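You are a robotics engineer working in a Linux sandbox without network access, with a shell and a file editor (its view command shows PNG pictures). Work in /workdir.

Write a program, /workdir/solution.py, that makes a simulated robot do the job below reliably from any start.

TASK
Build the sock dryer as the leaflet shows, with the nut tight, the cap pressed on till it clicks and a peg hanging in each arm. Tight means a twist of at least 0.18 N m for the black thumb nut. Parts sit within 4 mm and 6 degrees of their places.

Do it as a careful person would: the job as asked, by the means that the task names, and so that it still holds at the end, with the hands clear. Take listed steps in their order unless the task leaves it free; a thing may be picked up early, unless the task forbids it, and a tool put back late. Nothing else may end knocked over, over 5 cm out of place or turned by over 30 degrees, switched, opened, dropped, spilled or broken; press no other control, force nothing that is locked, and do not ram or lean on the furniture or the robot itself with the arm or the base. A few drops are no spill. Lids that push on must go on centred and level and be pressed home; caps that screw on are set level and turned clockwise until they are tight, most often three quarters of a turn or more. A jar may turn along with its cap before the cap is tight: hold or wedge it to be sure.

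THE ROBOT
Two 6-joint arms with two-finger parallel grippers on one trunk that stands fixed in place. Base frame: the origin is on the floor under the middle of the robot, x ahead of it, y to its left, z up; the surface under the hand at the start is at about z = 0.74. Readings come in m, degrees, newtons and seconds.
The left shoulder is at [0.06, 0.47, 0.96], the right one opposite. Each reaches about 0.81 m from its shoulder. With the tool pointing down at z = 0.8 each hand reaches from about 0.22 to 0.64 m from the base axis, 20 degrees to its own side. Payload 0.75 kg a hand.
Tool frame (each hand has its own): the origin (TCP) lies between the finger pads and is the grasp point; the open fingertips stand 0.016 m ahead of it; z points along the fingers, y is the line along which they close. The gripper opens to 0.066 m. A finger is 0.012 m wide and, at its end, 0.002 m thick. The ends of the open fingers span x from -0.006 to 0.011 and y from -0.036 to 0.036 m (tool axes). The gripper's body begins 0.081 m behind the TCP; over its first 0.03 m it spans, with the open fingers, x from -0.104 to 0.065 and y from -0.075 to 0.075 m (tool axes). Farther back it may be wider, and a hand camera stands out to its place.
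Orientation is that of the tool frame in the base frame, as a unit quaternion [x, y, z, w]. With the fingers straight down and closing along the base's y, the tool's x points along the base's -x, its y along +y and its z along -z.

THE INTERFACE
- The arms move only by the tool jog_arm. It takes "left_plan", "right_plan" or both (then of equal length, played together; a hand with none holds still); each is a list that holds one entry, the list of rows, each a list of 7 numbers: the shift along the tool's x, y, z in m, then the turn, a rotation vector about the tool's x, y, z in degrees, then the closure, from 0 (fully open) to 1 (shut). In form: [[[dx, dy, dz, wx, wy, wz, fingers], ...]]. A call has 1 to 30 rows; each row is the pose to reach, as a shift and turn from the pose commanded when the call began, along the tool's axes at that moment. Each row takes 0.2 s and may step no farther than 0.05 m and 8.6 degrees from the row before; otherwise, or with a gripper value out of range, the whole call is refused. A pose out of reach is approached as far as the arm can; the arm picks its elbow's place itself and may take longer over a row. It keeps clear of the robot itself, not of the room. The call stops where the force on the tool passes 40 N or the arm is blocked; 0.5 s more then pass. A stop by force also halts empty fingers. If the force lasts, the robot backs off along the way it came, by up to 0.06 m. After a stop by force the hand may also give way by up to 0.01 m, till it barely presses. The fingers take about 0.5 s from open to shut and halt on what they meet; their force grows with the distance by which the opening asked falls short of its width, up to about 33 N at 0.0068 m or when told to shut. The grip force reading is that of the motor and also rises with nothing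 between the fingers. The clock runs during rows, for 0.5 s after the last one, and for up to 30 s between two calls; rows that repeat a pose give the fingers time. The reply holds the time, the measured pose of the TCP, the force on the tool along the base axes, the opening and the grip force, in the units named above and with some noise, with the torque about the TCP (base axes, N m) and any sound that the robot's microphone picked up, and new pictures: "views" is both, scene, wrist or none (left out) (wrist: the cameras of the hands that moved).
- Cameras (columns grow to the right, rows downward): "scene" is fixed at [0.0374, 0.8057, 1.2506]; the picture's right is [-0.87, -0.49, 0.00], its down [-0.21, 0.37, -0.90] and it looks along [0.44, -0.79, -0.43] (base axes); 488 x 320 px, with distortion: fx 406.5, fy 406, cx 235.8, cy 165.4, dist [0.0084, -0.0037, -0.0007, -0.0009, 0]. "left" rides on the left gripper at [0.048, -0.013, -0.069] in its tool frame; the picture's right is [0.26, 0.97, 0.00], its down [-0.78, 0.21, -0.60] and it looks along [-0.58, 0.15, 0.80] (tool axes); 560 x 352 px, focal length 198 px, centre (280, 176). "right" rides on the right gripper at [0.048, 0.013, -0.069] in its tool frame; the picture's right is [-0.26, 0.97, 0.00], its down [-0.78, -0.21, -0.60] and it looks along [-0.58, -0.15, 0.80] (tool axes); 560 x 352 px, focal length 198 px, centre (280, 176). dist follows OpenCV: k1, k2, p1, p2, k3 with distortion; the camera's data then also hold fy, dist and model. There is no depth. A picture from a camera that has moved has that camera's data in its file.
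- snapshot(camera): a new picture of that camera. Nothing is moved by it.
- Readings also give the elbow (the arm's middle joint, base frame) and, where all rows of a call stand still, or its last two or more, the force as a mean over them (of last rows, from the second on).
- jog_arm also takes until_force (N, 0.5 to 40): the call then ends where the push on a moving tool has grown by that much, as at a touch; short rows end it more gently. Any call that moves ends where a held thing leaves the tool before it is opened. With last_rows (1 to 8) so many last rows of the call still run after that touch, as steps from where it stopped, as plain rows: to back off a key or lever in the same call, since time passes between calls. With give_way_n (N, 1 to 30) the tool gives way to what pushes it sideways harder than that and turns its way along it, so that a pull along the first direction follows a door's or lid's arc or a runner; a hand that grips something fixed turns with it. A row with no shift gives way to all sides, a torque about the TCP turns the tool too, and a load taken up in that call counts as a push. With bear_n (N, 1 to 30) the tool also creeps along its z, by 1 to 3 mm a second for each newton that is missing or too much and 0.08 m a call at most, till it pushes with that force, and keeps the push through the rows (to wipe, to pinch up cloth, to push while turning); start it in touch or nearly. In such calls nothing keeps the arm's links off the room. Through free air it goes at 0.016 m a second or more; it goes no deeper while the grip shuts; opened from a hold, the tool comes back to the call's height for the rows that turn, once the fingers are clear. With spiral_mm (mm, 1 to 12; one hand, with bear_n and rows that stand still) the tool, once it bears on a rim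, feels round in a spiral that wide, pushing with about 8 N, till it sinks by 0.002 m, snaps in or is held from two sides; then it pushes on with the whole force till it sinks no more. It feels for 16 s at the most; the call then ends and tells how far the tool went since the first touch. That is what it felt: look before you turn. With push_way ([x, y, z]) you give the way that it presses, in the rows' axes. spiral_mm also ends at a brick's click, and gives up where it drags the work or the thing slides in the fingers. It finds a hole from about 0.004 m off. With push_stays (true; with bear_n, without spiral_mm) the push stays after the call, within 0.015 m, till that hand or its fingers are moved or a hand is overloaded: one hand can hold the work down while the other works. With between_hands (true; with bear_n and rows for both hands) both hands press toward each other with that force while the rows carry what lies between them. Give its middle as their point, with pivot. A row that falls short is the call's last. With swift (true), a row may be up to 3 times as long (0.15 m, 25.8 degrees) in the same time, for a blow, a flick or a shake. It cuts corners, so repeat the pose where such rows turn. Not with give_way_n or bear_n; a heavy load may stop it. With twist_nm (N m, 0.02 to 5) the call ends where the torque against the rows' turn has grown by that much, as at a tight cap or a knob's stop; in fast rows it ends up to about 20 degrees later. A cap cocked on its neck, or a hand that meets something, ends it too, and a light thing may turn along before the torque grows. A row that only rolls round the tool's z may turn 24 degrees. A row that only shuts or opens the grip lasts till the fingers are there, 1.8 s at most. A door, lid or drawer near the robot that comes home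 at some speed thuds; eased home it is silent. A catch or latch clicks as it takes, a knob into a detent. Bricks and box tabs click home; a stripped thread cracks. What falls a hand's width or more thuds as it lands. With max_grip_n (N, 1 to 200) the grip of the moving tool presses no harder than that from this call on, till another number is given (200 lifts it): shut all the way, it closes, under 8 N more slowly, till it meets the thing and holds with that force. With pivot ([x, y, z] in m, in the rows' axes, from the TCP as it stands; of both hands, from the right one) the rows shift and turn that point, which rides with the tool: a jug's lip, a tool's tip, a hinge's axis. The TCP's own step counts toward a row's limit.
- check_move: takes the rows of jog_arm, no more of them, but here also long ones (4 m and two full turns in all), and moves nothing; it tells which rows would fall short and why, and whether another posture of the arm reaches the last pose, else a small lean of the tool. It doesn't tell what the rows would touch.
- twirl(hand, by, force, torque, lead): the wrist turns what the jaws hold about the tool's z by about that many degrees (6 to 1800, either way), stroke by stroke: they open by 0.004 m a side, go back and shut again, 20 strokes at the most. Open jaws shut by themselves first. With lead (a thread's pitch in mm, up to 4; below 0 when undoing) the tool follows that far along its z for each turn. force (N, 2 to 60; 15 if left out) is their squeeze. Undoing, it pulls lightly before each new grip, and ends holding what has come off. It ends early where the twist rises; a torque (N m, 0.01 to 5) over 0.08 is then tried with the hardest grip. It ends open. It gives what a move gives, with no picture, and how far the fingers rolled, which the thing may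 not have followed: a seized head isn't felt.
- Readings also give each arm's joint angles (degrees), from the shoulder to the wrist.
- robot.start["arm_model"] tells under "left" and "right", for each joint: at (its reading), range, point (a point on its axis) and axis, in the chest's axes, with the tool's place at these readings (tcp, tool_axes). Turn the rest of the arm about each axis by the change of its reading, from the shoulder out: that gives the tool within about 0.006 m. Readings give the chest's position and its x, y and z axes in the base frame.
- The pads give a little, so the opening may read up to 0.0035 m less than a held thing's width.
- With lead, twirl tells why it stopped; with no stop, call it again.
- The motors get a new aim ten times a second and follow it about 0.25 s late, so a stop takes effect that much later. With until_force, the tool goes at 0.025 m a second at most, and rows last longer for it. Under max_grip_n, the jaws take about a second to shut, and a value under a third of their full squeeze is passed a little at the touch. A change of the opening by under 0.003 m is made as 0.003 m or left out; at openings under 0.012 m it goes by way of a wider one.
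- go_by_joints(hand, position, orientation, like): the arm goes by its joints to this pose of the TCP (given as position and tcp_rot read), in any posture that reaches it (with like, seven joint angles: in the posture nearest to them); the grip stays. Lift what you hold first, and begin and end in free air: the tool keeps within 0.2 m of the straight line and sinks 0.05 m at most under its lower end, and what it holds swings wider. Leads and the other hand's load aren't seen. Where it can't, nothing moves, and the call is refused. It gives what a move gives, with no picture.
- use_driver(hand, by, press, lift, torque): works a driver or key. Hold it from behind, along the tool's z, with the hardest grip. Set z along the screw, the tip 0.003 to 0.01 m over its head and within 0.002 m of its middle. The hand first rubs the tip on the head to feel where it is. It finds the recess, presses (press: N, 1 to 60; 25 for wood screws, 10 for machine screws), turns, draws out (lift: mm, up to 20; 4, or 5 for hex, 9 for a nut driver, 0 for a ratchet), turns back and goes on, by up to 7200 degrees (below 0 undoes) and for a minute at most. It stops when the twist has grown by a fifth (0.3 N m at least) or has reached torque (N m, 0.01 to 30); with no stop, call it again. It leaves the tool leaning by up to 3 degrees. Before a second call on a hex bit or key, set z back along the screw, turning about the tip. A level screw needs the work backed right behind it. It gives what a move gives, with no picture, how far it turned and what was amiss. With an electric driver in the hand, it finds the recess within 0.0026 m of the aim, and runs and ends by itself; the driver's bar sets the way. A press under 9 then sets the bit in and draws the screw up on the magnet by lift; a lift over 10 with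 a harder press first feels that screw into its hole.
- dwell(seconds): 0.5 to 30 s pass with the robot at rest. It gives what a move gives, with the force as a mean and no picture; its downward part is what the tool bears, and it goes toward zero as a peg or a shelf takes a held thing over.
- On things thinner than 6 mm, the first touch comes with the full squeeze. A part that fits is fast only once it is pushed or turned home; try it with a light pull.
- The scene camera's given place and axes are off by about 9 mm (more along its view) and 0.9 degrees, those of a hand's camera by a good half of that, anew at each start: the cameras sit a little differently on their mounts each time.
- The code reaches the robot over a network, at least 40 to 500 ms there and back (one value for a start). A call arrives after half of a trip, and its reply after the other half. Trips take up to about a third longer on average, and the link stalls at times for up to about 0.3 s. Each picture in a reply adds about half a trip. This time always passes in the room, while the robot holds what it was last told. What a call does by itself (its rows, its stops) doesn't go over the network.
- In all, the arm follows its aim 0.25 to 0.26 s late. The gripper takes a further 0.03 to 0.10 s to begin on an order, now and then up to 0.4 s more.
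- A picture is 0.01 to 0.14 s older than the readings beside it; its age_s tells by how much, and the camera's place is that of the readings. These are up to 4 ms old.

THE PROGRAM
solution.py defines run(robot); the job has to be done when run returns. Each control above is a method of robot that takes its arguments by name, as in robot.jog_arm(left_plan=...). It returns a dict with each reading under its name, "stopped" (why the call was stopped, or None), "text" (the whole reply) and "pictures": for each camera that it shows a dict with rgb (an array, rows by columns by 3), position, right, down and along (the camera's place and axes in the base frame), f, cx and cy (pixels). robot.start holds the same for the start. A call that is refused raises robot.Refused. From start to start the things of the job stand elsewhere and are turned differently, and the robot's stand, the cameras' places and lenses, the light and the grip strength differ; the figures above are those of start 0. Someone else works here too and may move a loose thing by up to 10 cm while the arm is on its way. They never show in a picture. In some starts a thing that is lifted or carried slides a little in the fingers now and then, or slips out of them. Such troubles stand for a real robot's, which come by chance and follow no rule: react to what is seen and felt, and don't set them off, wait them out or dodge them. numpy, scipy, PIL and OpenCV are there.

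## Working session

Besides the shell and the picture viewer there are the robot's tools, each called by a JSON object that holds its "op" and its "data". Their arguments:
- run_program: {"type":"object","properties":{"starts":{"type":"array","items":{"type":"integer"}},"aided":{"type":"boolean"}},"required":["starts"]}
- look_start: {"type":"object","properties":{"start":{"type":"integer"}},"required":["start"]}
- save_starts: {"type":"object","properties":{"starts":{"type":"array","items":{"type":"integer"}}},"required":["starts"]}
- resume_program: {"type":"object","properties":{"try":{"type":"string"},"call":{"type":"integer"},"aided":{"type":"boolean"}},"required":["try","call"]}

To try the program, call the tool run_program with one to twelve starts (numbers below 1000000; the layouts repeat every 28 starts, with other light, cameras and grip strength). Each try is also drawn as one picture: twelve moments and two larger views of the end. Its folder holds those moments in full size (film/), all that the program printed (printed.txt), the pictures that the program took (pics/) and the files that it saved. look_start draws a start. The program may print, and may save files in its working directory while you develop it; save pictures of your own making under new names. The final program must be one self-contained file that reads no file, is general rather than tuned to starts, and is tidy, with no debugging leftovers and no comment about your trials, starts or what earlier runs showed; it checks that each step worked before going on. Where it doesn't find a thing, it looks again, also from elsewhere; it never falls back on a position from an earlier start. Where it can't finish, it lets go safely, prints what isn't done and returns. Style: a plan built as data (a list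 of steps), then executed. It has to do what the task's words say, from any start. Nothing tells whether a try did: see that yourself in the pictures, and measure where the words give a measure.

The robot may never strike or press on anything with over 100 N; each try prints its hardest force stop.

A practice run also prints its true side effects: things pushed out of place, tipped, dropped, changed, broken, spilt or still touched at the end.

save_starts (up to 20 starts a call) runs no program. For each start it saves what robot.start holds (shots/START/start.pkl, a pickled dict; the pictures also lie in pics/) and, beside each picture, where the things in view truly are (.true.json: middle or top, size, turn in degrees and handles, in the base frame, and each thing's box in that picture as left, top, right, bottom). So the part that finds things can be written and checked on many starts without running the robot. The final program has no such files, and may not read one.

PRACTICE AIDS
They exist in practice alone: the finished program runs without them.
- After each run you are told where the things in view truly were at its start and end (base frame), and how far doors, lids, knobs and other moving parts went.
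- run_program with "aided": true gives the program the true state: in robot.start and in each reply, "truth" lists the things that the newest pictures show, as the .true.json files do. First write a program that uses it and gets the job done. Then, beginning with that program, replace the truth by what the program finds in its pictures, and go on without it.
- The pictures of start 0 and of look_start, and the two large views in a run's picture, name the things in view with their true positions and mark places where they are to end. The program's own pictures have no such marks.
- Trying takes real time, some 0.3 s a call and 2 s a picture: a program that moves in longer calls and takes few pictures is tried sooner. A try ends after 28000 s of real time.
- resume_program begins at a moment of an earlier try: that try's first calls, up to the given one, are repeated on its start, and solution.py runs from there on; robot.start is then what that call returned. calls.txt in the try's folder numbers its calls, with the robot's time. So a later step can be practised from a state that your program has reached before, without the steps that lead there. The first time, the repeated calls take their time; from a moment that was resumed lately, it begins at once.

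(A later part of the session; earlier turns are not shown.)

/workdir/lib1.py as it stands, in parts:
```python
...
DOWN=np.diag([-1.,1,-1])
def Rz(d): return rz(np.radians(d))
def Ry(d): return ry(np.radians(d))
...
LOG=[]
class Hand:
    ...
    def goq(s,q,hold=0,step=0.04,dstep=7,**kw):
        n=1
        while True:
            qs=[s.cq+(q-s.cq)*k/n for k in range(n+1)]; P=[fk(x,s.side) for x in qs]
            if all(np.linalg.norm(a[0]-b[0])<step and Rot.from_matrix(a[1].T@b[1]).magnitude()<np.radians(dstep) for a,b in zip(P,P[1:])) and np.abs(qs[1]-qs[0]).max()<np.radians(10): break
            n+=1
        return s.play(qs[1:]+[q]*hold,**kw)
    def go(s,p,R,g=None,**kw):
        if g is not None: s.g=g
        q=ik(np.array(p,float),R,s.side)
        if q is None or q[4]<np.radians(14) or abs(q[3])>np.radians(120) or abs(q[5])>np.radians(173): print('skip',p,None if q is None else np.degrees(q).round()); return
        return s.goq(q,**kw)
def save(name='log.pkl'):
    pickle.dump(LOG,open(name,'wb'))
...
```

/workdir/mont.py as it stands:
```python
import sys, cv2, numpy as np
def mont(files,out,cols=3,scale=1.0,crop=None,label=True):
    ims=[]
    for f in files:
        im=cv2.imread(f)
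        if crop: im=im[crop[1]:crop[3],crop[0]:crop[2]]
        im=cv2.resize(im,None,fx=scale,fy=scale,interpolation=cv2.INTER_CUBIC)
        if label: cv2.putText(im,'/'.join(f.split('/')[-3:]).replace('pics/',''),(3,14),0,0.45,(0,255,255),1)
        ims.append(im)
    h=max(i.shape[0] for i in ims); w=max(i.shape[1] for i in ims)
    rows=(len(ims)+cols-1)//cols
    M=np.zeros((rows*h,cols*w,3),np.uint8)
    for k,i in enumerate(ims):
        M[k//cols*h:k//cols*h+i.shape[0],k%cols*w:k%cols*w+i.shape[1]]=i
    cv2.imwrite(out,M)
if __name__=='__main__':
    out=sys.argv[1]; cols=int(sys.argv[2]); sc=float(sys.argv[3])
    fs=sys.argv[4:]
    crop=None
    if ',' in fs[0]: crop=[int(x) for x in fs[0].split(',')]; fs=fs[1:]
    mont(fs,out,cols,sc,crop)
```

```bash
cd /workdir; d=$(ls -d runs/* | tail -1); echo $d; cut -c1-150 $d/printed.txt; python3 mont.py v/a.png 4 0.8 $(ls $d/pics/*.png | tail -n +4)
```

```text
runs/007_start0
sync 1.4 [-0.14  0.31 -0.11 -0.02  0.59  0.05]
sync 2.9 [ 0.06  1.32 -0.01  0.07  0.35  0.09]
left t 4.5 p [0.4487 0.3002 0.9969] qerr [-0.14  0.31  0.09  0.08  0.39  0.05] F [0.6, 0.1, 1.3] w 0.0659 None {}
left t 6.4 p [0.4486 0.3002 0.9965] qerr [-0.14  0.31  0.09  0.08  0.39  0.05] F [1.0, -0.3, 1.0] w 0.05 None {}
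left t 8.2 p [0.4485 0.3002 0.9963] qerr [-0.14  0.31  0.19  0.08  0.29  0.05] F [0.4, -0.5, 1.0] w 0.0329 None {}
left t 10.1 p [0.4484 0.3003 0.996 ] qerr [-0.14  0.41  0.19  0.08  0.29  0.05] F [0.7, 0.2, 0.1] w 0.017 None {}
left t 11.9 p [0.4485 0.3003 0.9955] qerr [-0.14  0.41  0.19  0.08  0.29  0.05] F [0.5, 0.3, 0.0] w 0.0 None {}
right t 13.6 p [ 0.3987 -0.3004  0.991 ] qerr [0.06 1.02 0.29 0.07 0.25 0.09] F [0.7, 1.5, -0.5] w 0.0659 None {}
right t 15.5 p [ 0.3987 -0.3004  0.9911] qerr [0.06 1.02 0.29 0.07 0.15 0.09] F [2.1, 1.4, -0.2] w 0.05 None {}
right t 17.3 p [ 0.3986 -0.3005  0.9912] qerr [0.06 1.02 0.29 0.07 0.15 0.09] F [0.9, 0.4, 0.0] w 0.0329 None {}
right t 19.2 p [ 0.3986 -0.3005  0.9913] qerr [0.06 1.02 0.29 0.07 0.15 0.09] F [0.1, 1.3, 0.0] w 0.0159 None {}
right t 21.1 p [ 0.3986 -0.3005  0.9914] qerr [0.06 0.92 0.29 0.07 0.15 0.09] F [0.8, 0.7, -0.3] w 0.0 None {}
right t 22.9 p [ 0.3588 -0.1013  1.042 ] qerr [ 0.14  0.14  1.31 -0.2  -0.55 -0.26] F [-2.8, -3.0, -1.3] w 0.0659 None {}
left t 27.5 p [0.3588 0.0523 1.0632] qerr [ 0.03  0.05  0.69  0.6   0.02 -0.37] F [-0.7, 0.5, -0.3] w 0.0659 None {}
left t 31.8 p [0.2523 0.0287 1.0875] qerr [ 0.23  1.23  0.26 -0.18 -0.07  0.02] F [1.7, -3.0, 1.0] w 0.0659 None {}
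left t 36.1 p [0.3576 0.0813 1.0599] qerr [-0.15  0.23  1.09  0.31 -0.41 -0.1 ] F [-1.5, 1.3, -0.2] w 0.0659 None {}
right t 39.7 p [ 0.359  -0.1005  1.0426] qerr [0.04 0.54 0.61 0.   0.05 0.34] F [-0.7, -0.1, 0.1] w 0.0659 None {}
left t 40.6 p [0.3581 0.0811 1.0607] qerr [-0.15  0.23  0.89  0.31 -0.41  0.  ] F [-1.1, 1.4, -0.1] w 0.0659 None {}
right t 46.9 p [ 0.3599 -0.0992  1.0408] qerr [ 0.04  0.74  0.51  0.   -0.25 -0.06] F [0.6, 3.1, 1.5] w 0.0659 None {}
left t 47.7 p [0.3585 0.0809 1.0611] qerr [-0.15  0.33  0.79  0.31 -0.31  0.  ] F [-1.0, 1.0, -0.3] w 0.0659 None {}
right t 49.8 p [ 0.3599 -0.0992  1.0407] qerr [ 0.04  0.74  0.61  0.1  -0.25 -0.06] F [-0.1, -0.2, -0.5] w 0.0 None {}
left t 50.7 p [0.3587 0.0808 1.0612] qerr [-0.15  0.33  0.69  0.31 -0.31  0.  ] F [0.4, 0.1, -0.1] w 0.0659 None {}
left t 55.3 p [0.3969 0.3001 0.9933] qerr [-0.13  0.29  0.95 -0.1  -0.33  0.07] F [-1.9, 0.2, -0.8] w 0.0659 None {}
right t 58.7 p [ 0.3802 -0.2204  0.9886] qerr [-0.1   1.63 -0.1   0.1   0.37  0.2 ] F [2.4, 1.5, 0.9] w 0.0659 None {}
right t 59.5 p [ 0.3789 -0.2216  1.0039] qerr [ 0.    1.5   1.11 -0.1  -0.31  0.2 ] F [0.1, 0.3, -0.8] w 0.0659 None {}
right t 61.1 p [ 0.3985 -0.2499  0.899 ] qerr [0.09 0.12 0.07 0.   0.21 0.09] F [0.8, 0.9, 0.8] w 0.0659 None {}
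right t 62.1 p [ 0.3974 -0.248   0.8975] qerr [-0.11  0.62  0.67 -0.1   0.21 -0.41] F [-0.6, -1.1, -0.4] w 0.0659 None {}
right t 63.1 p [ 0.3973 -0.2425  0.8988] qerr [-0.01  1.02  0.77 -0.2   0.21 -0.01] F [-0.9, 0.4, -0.6] w 0.0659 None {}
right t 64.1 p [ 0.3983 -0.2376  0.9005] qerr [-0.11  1.32  0.87  0.    0.11 -0.11] F [-0.2, 0.4, -1.4] w 0.0659 None {}
right t 65.1 p [ 0.3996 -0.2317  0.9041] qerr [-0.01  1.52  0.87 -0.3   0.11 -0.21] F [0.4, 0.2, -1.1] w 0.0659 None {}
right t 66.1 p [ 0.4023 -0.2118  0.9214] qerr [ 0.09  1.72  0.77 -0.3   0.31  0.09] F [0.2, -0.1, -1.6] w 0.0659 None {}
right t 67.1 p [ 0.4038 -0.2129  0.9221] qerr [ 0.19  1.22  0.27  0.   -0.19  0.49] F [1.4, 0.6, -0.1] w 0.0659 None {}
right t 68.1 p [ 0.4036 -0.219   0.9198] qerr [ 0.09  0.82  0.27  0.1  -0.09 -0.01] F [0.0, 0.7, -0.8] w 0.0659 None {}
right t 69.1 p [ 0.403  -0.2236  0.9181] qerr [ 0.19  0.42  0.17  0.1  -0.19  0.29] F [1.0, 1.3, 0.9] w 0.0659 None {}
right t 70.1 p [ 0.4021 -0.23    0.9152] qerr [ 0.09  0.02  0.27  0.1  -0.09 -0.01] F [-0.2, 0.8, 1.4] w 0.0659 None {}
right t 71.2 p [ 0.402  -0.2346  0.9109] qerr [ 0.19  0.12  0.07  0.1  -0.19  0.39] F [0.1, -0.3, 0.8] w 0.0659 None {}
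right t 72.2 p [ 0.3995 -0.2499  0.8978] qerr [-0.01  0.22  0.07  0.1  -0.09  0.09] F [0.0, 0.0, 0.6] w 0.0659 None {}
right t 73.2 p [ 0.3923 -0.2776  0.8765] qerr [-0.11  0.12  0.17  0.4  -0.29 -0.11] F [0.3, 0.5, 1.7] w 0.0659 None {}
right t 74.2 p [ 0.3913 -0.2677  0.878 ] qerr [-0.01  1.12  0.67 -0.1   0.21 -0.01] F [-0.6, 0.3, -0.4] w 0.0659 None {}
right t 75.2 p [ 0.3957 -0.2541  0.8858] qerr [-0.01  1.72  0.57 -0.3   0.21 -0.11] F [0.5, 0.6, -1.1] w 0.0659 None {}
right t 76.8 p [ 0.3789 -0.2206  1.0033] qerr [ 0.1   1.7   0.91  0.   -0.31 -0.3 ] F [0.6, 0.4, -1.3] w 0.0659 None {}
right t 79.2 p [ 0.5164 -0.0531  1.0085] qerr [ 0.09  0.29  0.86 -0.29  0.75  0.55] F [-2.6, -1.3, -0.6] w 0.0659 None {}
right t 80.2 p [ 0.516  -0.0471  1.0124] qerr [-0.01  0.79  0.86 -0.29  0.45  0.25] F [-1.6, -1.6, -0.5] w 0.0659 None {}
right t 81.2 p [ 0.5151 -0.0421  1.0166] qerr [-0.11  1.19  0.96  0.11  0.05 -0.35] F [-1.0, -1.6, -0.5] w 0.0659 None {}
right t 82.2 p [ 0.5135 -0.0377  1.0208] qerr [-0.11  1.59  0.86 -0.29  0.35  0.05] F [1.3, -0.1, -1.4] w 0.0659 None {}
right t 83.2 p [ 0.5094 -0.0305  1.0245] qerr [ 0.09  1.99  0.96 -0.19  0.25  0.05] F [-0.1, 1.1, -0.9] w 0.0659 None {}
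right t 84.2 p [ 0.5005 -0.015   1.0533] qerr [-0.01  1.99  1.06  0.11  0.45 -0.45] F [0.5, 1.1, -1.9] w 0.0659 None {}
right t 85.2 p [ 0.5025 -0.0177  1.0533] qerr [ 0.19  1.49  0.56 -0.29  0.45  0.15] F [1.7, 1.9, 0.6] w 0.0659 None {}
right t 86.2 p [ 0.5063 -0.0225  1.0514] qerr [-0.01  1.09  0.46  0.51 -0.05 -0.45] F [1.3, 1.7, -0.4] w 0.0659 None {}
right t 87.2 p [ 0.5079 -0.0269  1.0491] qerr [ 0.09  0.69  0.06  0.31  0.35 -0.35] F [-0.1, 0.7, 0.1] w 0.0659 None {}
right t 88.2 p [ 0.5102 -0.0324  1.0421] qerr [0.09 0.49 0.16 0.01 0.45 0.25] F [-1.4, -2.3, 0.4] w 0.0659 None {}
right t 89.3 p [ 0.5132 -0.0363  1.0364] qerr [ 0.19  0.49 -0.24  0.01  0.45  0.25] F [0.0, 0.3, 1.2] w 0.0659 None {}
right t 90.3 p [ 0.5203 -0.0495  1.0156] qerr [-0.11  0.39 -0.04  0.61  0.15 -0.45] F [0.4, 0.2, 1.1] w 0.0659 None {}
right t 91.5 p [ 0.5281 -0.0767  0.974 ] qerr [0.09 0.39 0.06 0.11 0.15 0.05] F [0.7, 0.1, 0.5] w 0.0659 None {}
right t 92.5 p [ 0.5224 -0.0655  0.9769] qerr [-0.01  1.39  0.86  0.21  0.35 -0.35] F [-1.2, -0.1, -1.1] w 0.0659 None {}
right t 93.5 p [ 0.5189 -0.0522  0.9897] qerr [-0.11  2.09  0.76  0.11  0.45 -0.45] F [0.2, 1.1, -1.3] w 0.0659 None {}
right t 95.9 p [ 0.3819 -0.2187  1.0075] qerr [-0.1   1.7   0.11  0.1  -0.41 -0.6 ] F [3.6, 2.8, 0.1] w 0.0659 None {}
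skip [ 0.4409 -0.1197  0.8771] [  43.   21.  121. -178.   20.  178.]
skip [ 0.485 -0.08   0.84 ] [  43.   34.  107. -178.   18.  178.]
right t 98.1 p [ 0.3811 -0.2198  1.008 ] qerr [-0.1   1.6   0.21  0.   -0.01  0.  ] F [2.5, 2.0, -0.6] w 0.0 None {}
skip [ 0.485 -0.08   0.85 ] [  43.   32.  107. -178.   17.  178.]
skip [ 0.485 -0.08   0.86 ] [  43.   31.  107. -178.   16.  178.]
skip [ 0.485 -0.08   0.87 ] [  43.   29.  107. -177.   14.  178.]
skip [ 0.485 -0.08   0.84 ] [  43.   34.  107. -178.   18.  178.]
right t 100.2 p [ 0.3809 -0.2197  1.0083] qerr [-0.1   1.5   0.31  0.1  -0.21  0.  ] F [2.4, 2.0, 1.0] w 0.0659 None {}
skip [ 0.4409 -0.1197  0.8771] [  43.   21.  121. -178.   20.  178.]
```

View /workdir/v/a.png

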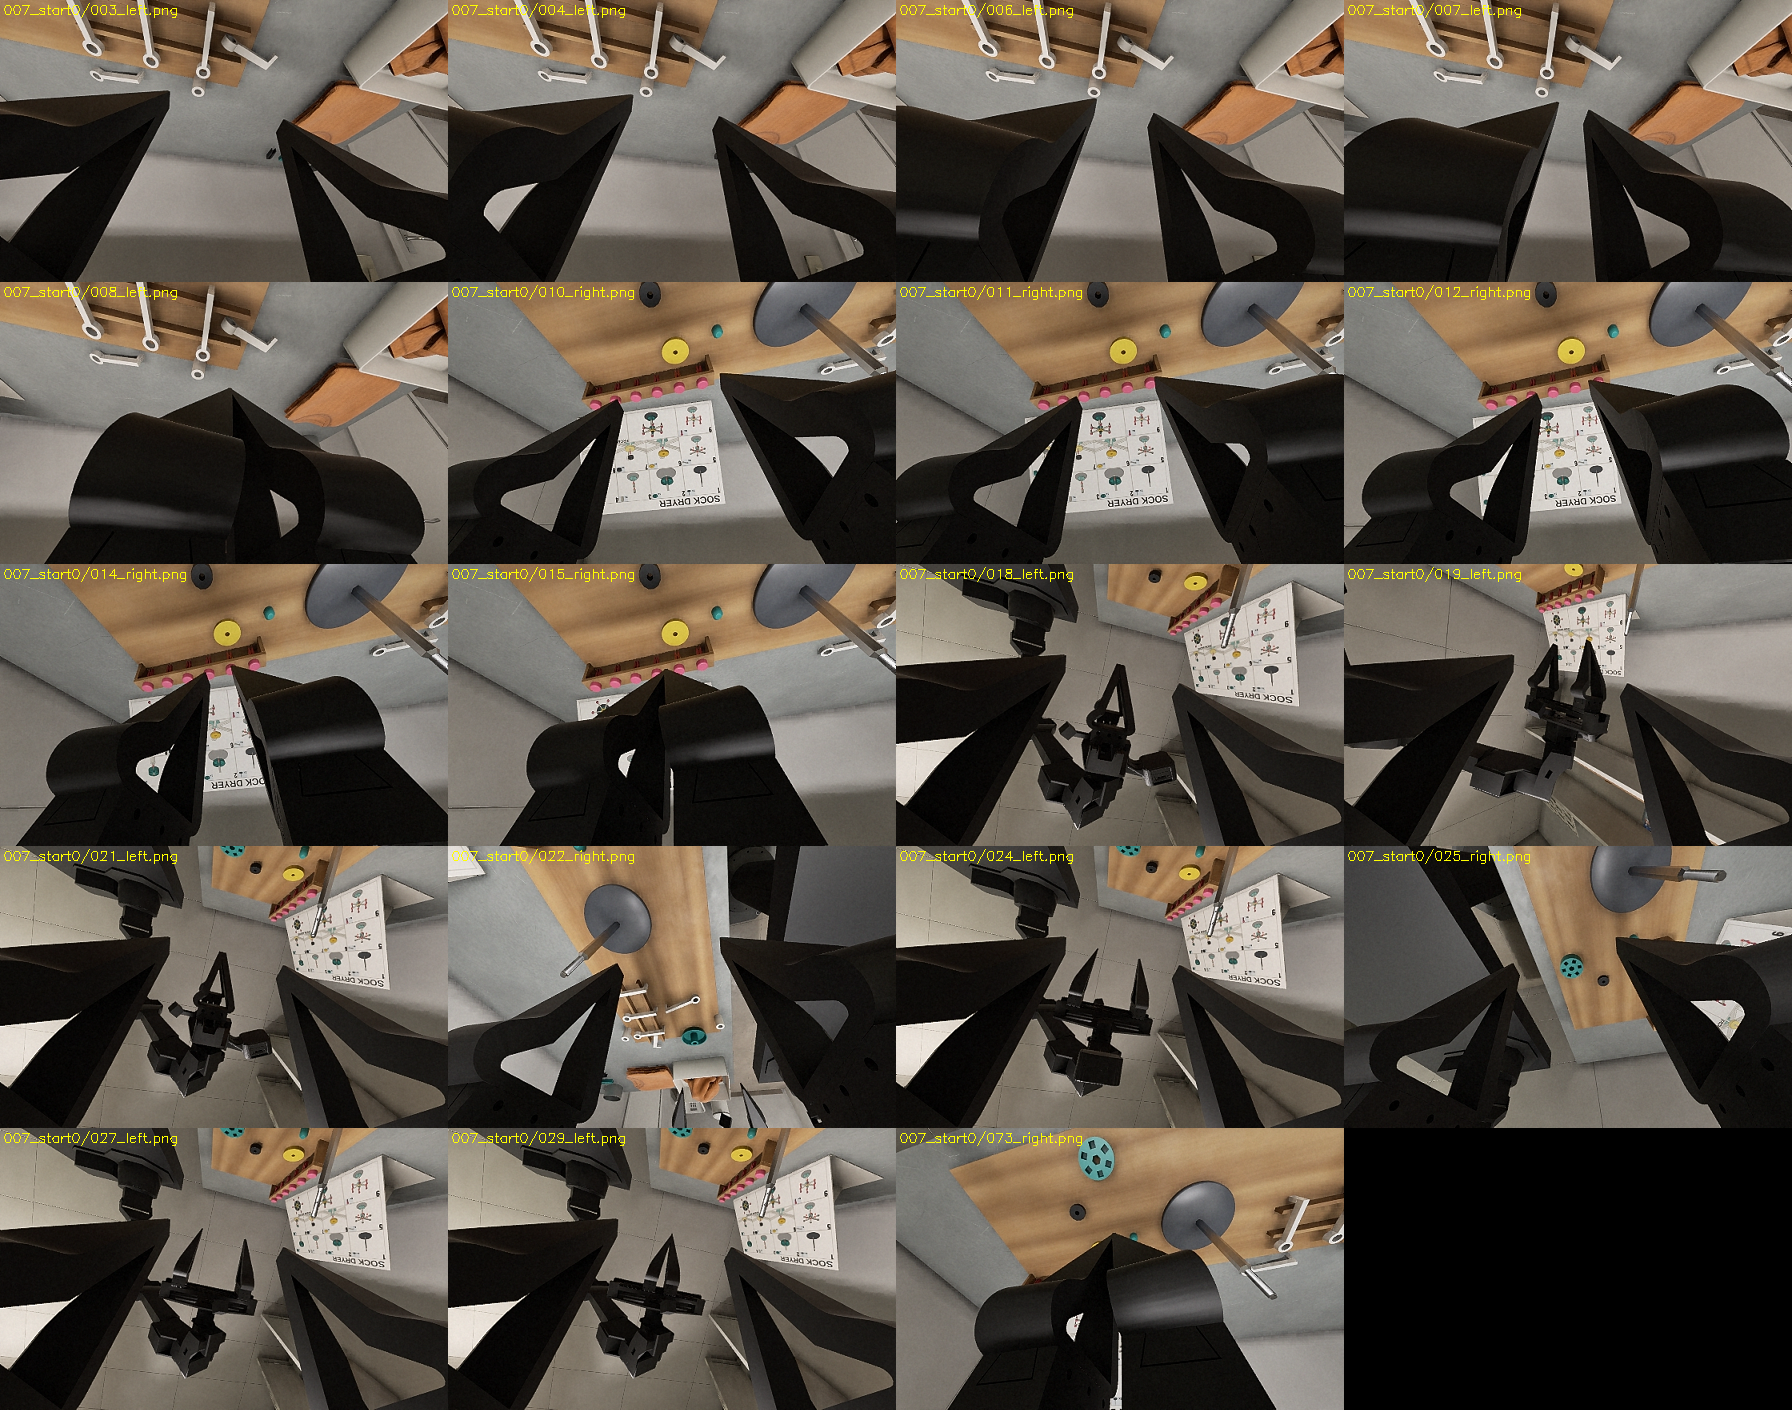

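```bash
cd /workdir; cat > ex5.py <<'E'
def run(robot):
    Rr=Hand(robot,'right'); L=Hand(robot,'left')
    LOG.append(robot.start)
    Rr.go([0.38,-0.22,1.02],DOWN)
    R=Rz(42)@Ry(-25)@DOWN; m=np.array([0.485,-0.08,0.925])
    Rr.go(m-R[:,2]*0.03+[-.03,-.03,0.02],R,views='wrist',hold=2); Rr.go(m,R,views='wrist',hold=2)
    Rr.g=1; Rr.goq(Rr.cq,hold=5,views='wrist')
    for dz in (0.01,0.02,0.03): Rr.go(m+[0,0,dz],R,hold=3,views='both')
    Rr.go(m,R,hold=2)
    for d in (0.01,0.02,0.03): Rr.go(m+[-d,0,0],R,hold=3,views='both')
    Rr.go(m,R,hold=2)
    Rr.g=0; Rr.goq(Rr.cq,hold=4); Rr.go(m+[-.05,-.05,0.05],R,views='wrist',hold=2)
    save()
E
cat kin0.py lib1.py ex5.py > solution.py
python3 -c "
import cv2,numpy as np
fs=['003_left','006_left','008_left','010_right','012_right','014_right']
ims=[]
for f in fs:
    im=cv2.imread(f'runs/007_start0/pics/{f}.png'); im=(np.sqrt(im/255.)*255*1.3).clip(0,255).astype(np.uint8)
    im=cv2.resize(im[90:,:],None,fx=1.65,fy=1.65,interpolation=cv2.INTER_CUBIC); ims.append(im)
cv2.imwrite('v/a.png',np.hstack([np.vstack(ims[:3]),np.vstack(ims[3:])]))
ims=[]
for f in ['018_left','024_left','027_left']:
    im=cv2.imread(f'runs/007_start0/pics/{f}.png'); im=(np.sqrt(im/255.)*255*1.3).clip(0,255).astype(np.uint8)
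    ims.append(cv2.resize(im[110:330,180:360],None,fx=3.4,fy=3.4,interpolation=cv2.INTER_CUBIC))
cv2.imwrite('v/b.png',np.hstack(ims))
"
```

```text
(no output)
```

{"op": "run_program", "data": {"starts": [0]}}

```text
start 0: the program ran to its end; ended at 24 s after 14 calls; force stops 0; side effects: none; picture: runs/008_start0/film.png
truly, at the start (base frame, m): peg dish middle [0.388, 0.349, 0.77], turned -117.0 degrees; mast sleeve middle [0.296, 0.277, 0.77], turned 25.0 degrees; mast sleeve middle [0.618, 0.274, 0.77], turned -71.0 degrees; dryer hub middle [0.339, -0.248, 0.761], turned 121.0 degrees; dryer arm middle [0.529, 0.358, 0.754], turned -111.0 degrees; hanging peg middle [0.561, -0.255, 0.789], turned -90.0 degrees; dryer arm middle [0.534, 0.279, 0.768], turned 0.0 degrees; hanging peg middle [0.561, -0.302, 0.789], turned -90.0 degrees; dryer arm middle [0.399, 0.18, 0.757], turned -171.0 degrees; hanging peg middle [0.561, -0.349, 0.789], turned -90.0 degrees; dryer arm middle [0.534, 0.187, 0.768], turned 0.0 degrees; hanging peg middle [0.561, -0.396, 0.789], turned -90.0 degrees; dryer arm middle [0.651, 0.099, 0.748], turned -77.0 degrees; hanging peg middle [0.561, -0.443, 0.789], turned -90.0 degrees; dryer arm middle [0.534, 0.095, 0.768], turned 0.0 degrees; hanging peg middle [0.561, -0.49, 0.789], turned -90.0 degrees
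truly, at the end (base frame, m): peg dish middle [0.388, 0.349, 0.77], turned -117.0 degrees; mast sleeve middle [0.296, 0.277, 0.77], turned 25.0 degrees; mast sleeve middle [0.618, 0.274, 0.77], turned -71.0 degrees; dryer hub middle [0.339, -0.248, 0.761], turned 121.0 degrees; dryer arm middle [0.529, 0.358, 0.754], turned -111.0 degrees; hanging peg middle [0.561, -0.255, 0.789], turned -90.0 degrees; dryer arm middle [0.534, 0.279, 0.768], turned 0.0 degrees; hanging peg middle [0.561, -0.302, 0.789], turned -90.0 degrees; dryer arm middle [0.399, 0.181, 0.757], turned -171.0 degrees; hanging peg middle [0.561, -0.349, 0.789], turned -90.0 degrees; dryer arm middle [0.534, 0.187, 0.768], turned 0.0 degrees; hanging peg middle [0.561, -0.396, 0.789], turned -90.0 degrees; dryer arm middle [0.651, 0.099, 0.748], turned -77.0 degrees; hanging peg middle [0.561, -0.443, 0.789], turned -90.0 degrees; dryer arm middle [0.534, 0.095, 0.768], turned 0.0 degrees; hanging peg middle [0.561, -0.49, 0.789], turned -90.0 degrees
right t 1.4 p [ 0.3814 -0.217   1.016 ] qerr [ 0.1   0.8  -0.39  0.3  -0.11  0.4 ] F [2.8, 2.4, 0.1] w 0.0659 None {}
right t 3.8 p [ 0.4457 -0.1189  0.9784] qerr [-0.12 -0.67 -0.01  0.13  0.08  0.17] F [0.6, 0.8, 0.1] w 0.0659 None {}
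right t 5.2 p [ 0.4837 -0.0823  0.9258] qerr [-0.13 -0.46  0.5   0.15  0.16 -0.01] F [-1.8, -2.1, -0.5] w 0.0659 None {}
right t 7.5 p [ 0.4868 -0.0847  0.9259] qerr [-0.53 -0.36  0.4   0.15  0.16 -0.01] F [-3.8, -5.6, 1.9] w 0.0133 None {}
right t 8.9 p [ 0.4861 -0.0872  0.9261] qerr [-0.63  0.18  1.15  0.25 -0.34  0.31] F [-0.1, -0.9, -8.2] w 0.0133 None {}
right t 10.4 p [ 0.483  -0.0896  0.9274] qerr [-0.63  0.78  1.59  0.34  0.23  0.12] F [-3.4, -5.2, -11.5] w 0.0126 None {}
right t 11.9 p [ 0.4759 -0.0848  0.93  ] qerr [0.17 1.21 1.91 0.53 0.38 0.43] F [-3.9, -3.2, -17.3] w 0.0118 None {}
right t 13.3 p [ 0.483  -0.0775  0.932 ] qerr [ 0.17 -0.56 -0.4   0.55  0.66  0.09] F [-6.0, -5.4, 9.6] w 0.0118 None {}
right t 14.7 p [ 0.4779 -0.0825  0.9296] qerr [-0.43 -0.31 -0.25  0.31  0.26  0.06] F [-2.2, -4.9, 7.8] w 0.0118 None {}
right t 16.2 p [ 0.476  -0.088   0.9277] qerr [-1.46  0.08 -0.5   0.3  -0.01  0.07] F [5.2, 0.1, 5.4] w 0.0118 None {}
right t 17.7 p [ 0.472  -0.0894  0.9287] qerr [-1.91  0.23 -0.74  0.01 -0.73 -0.17] F [9.4, 4.2, 3.9] w 0.0118 None {}
right t 19.0 p [ 0.4802 -0.0815  0.9304] qerr [ 0.07 -1.16  0.9   0.25  0.36  0.19] F [-10.5, -8.3, 4.9] w 0.0118 None {}
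right t 21.9 p [ 0.4801 -0.0814  0.9303] qerr [ 0.07 -1.16  0.9   0.35  0.36  0.29] F [1.0, 0.8, -0.2] w 0.0659 None {}
right t 23.5 p [ 0.4345 -0.128   0.9695] qerr [ 0.16  0.76 -0.04 -0.07 -0.12  0.5 ] F [2.0, 2.9, -0.4] w 0.0659 None {}
```

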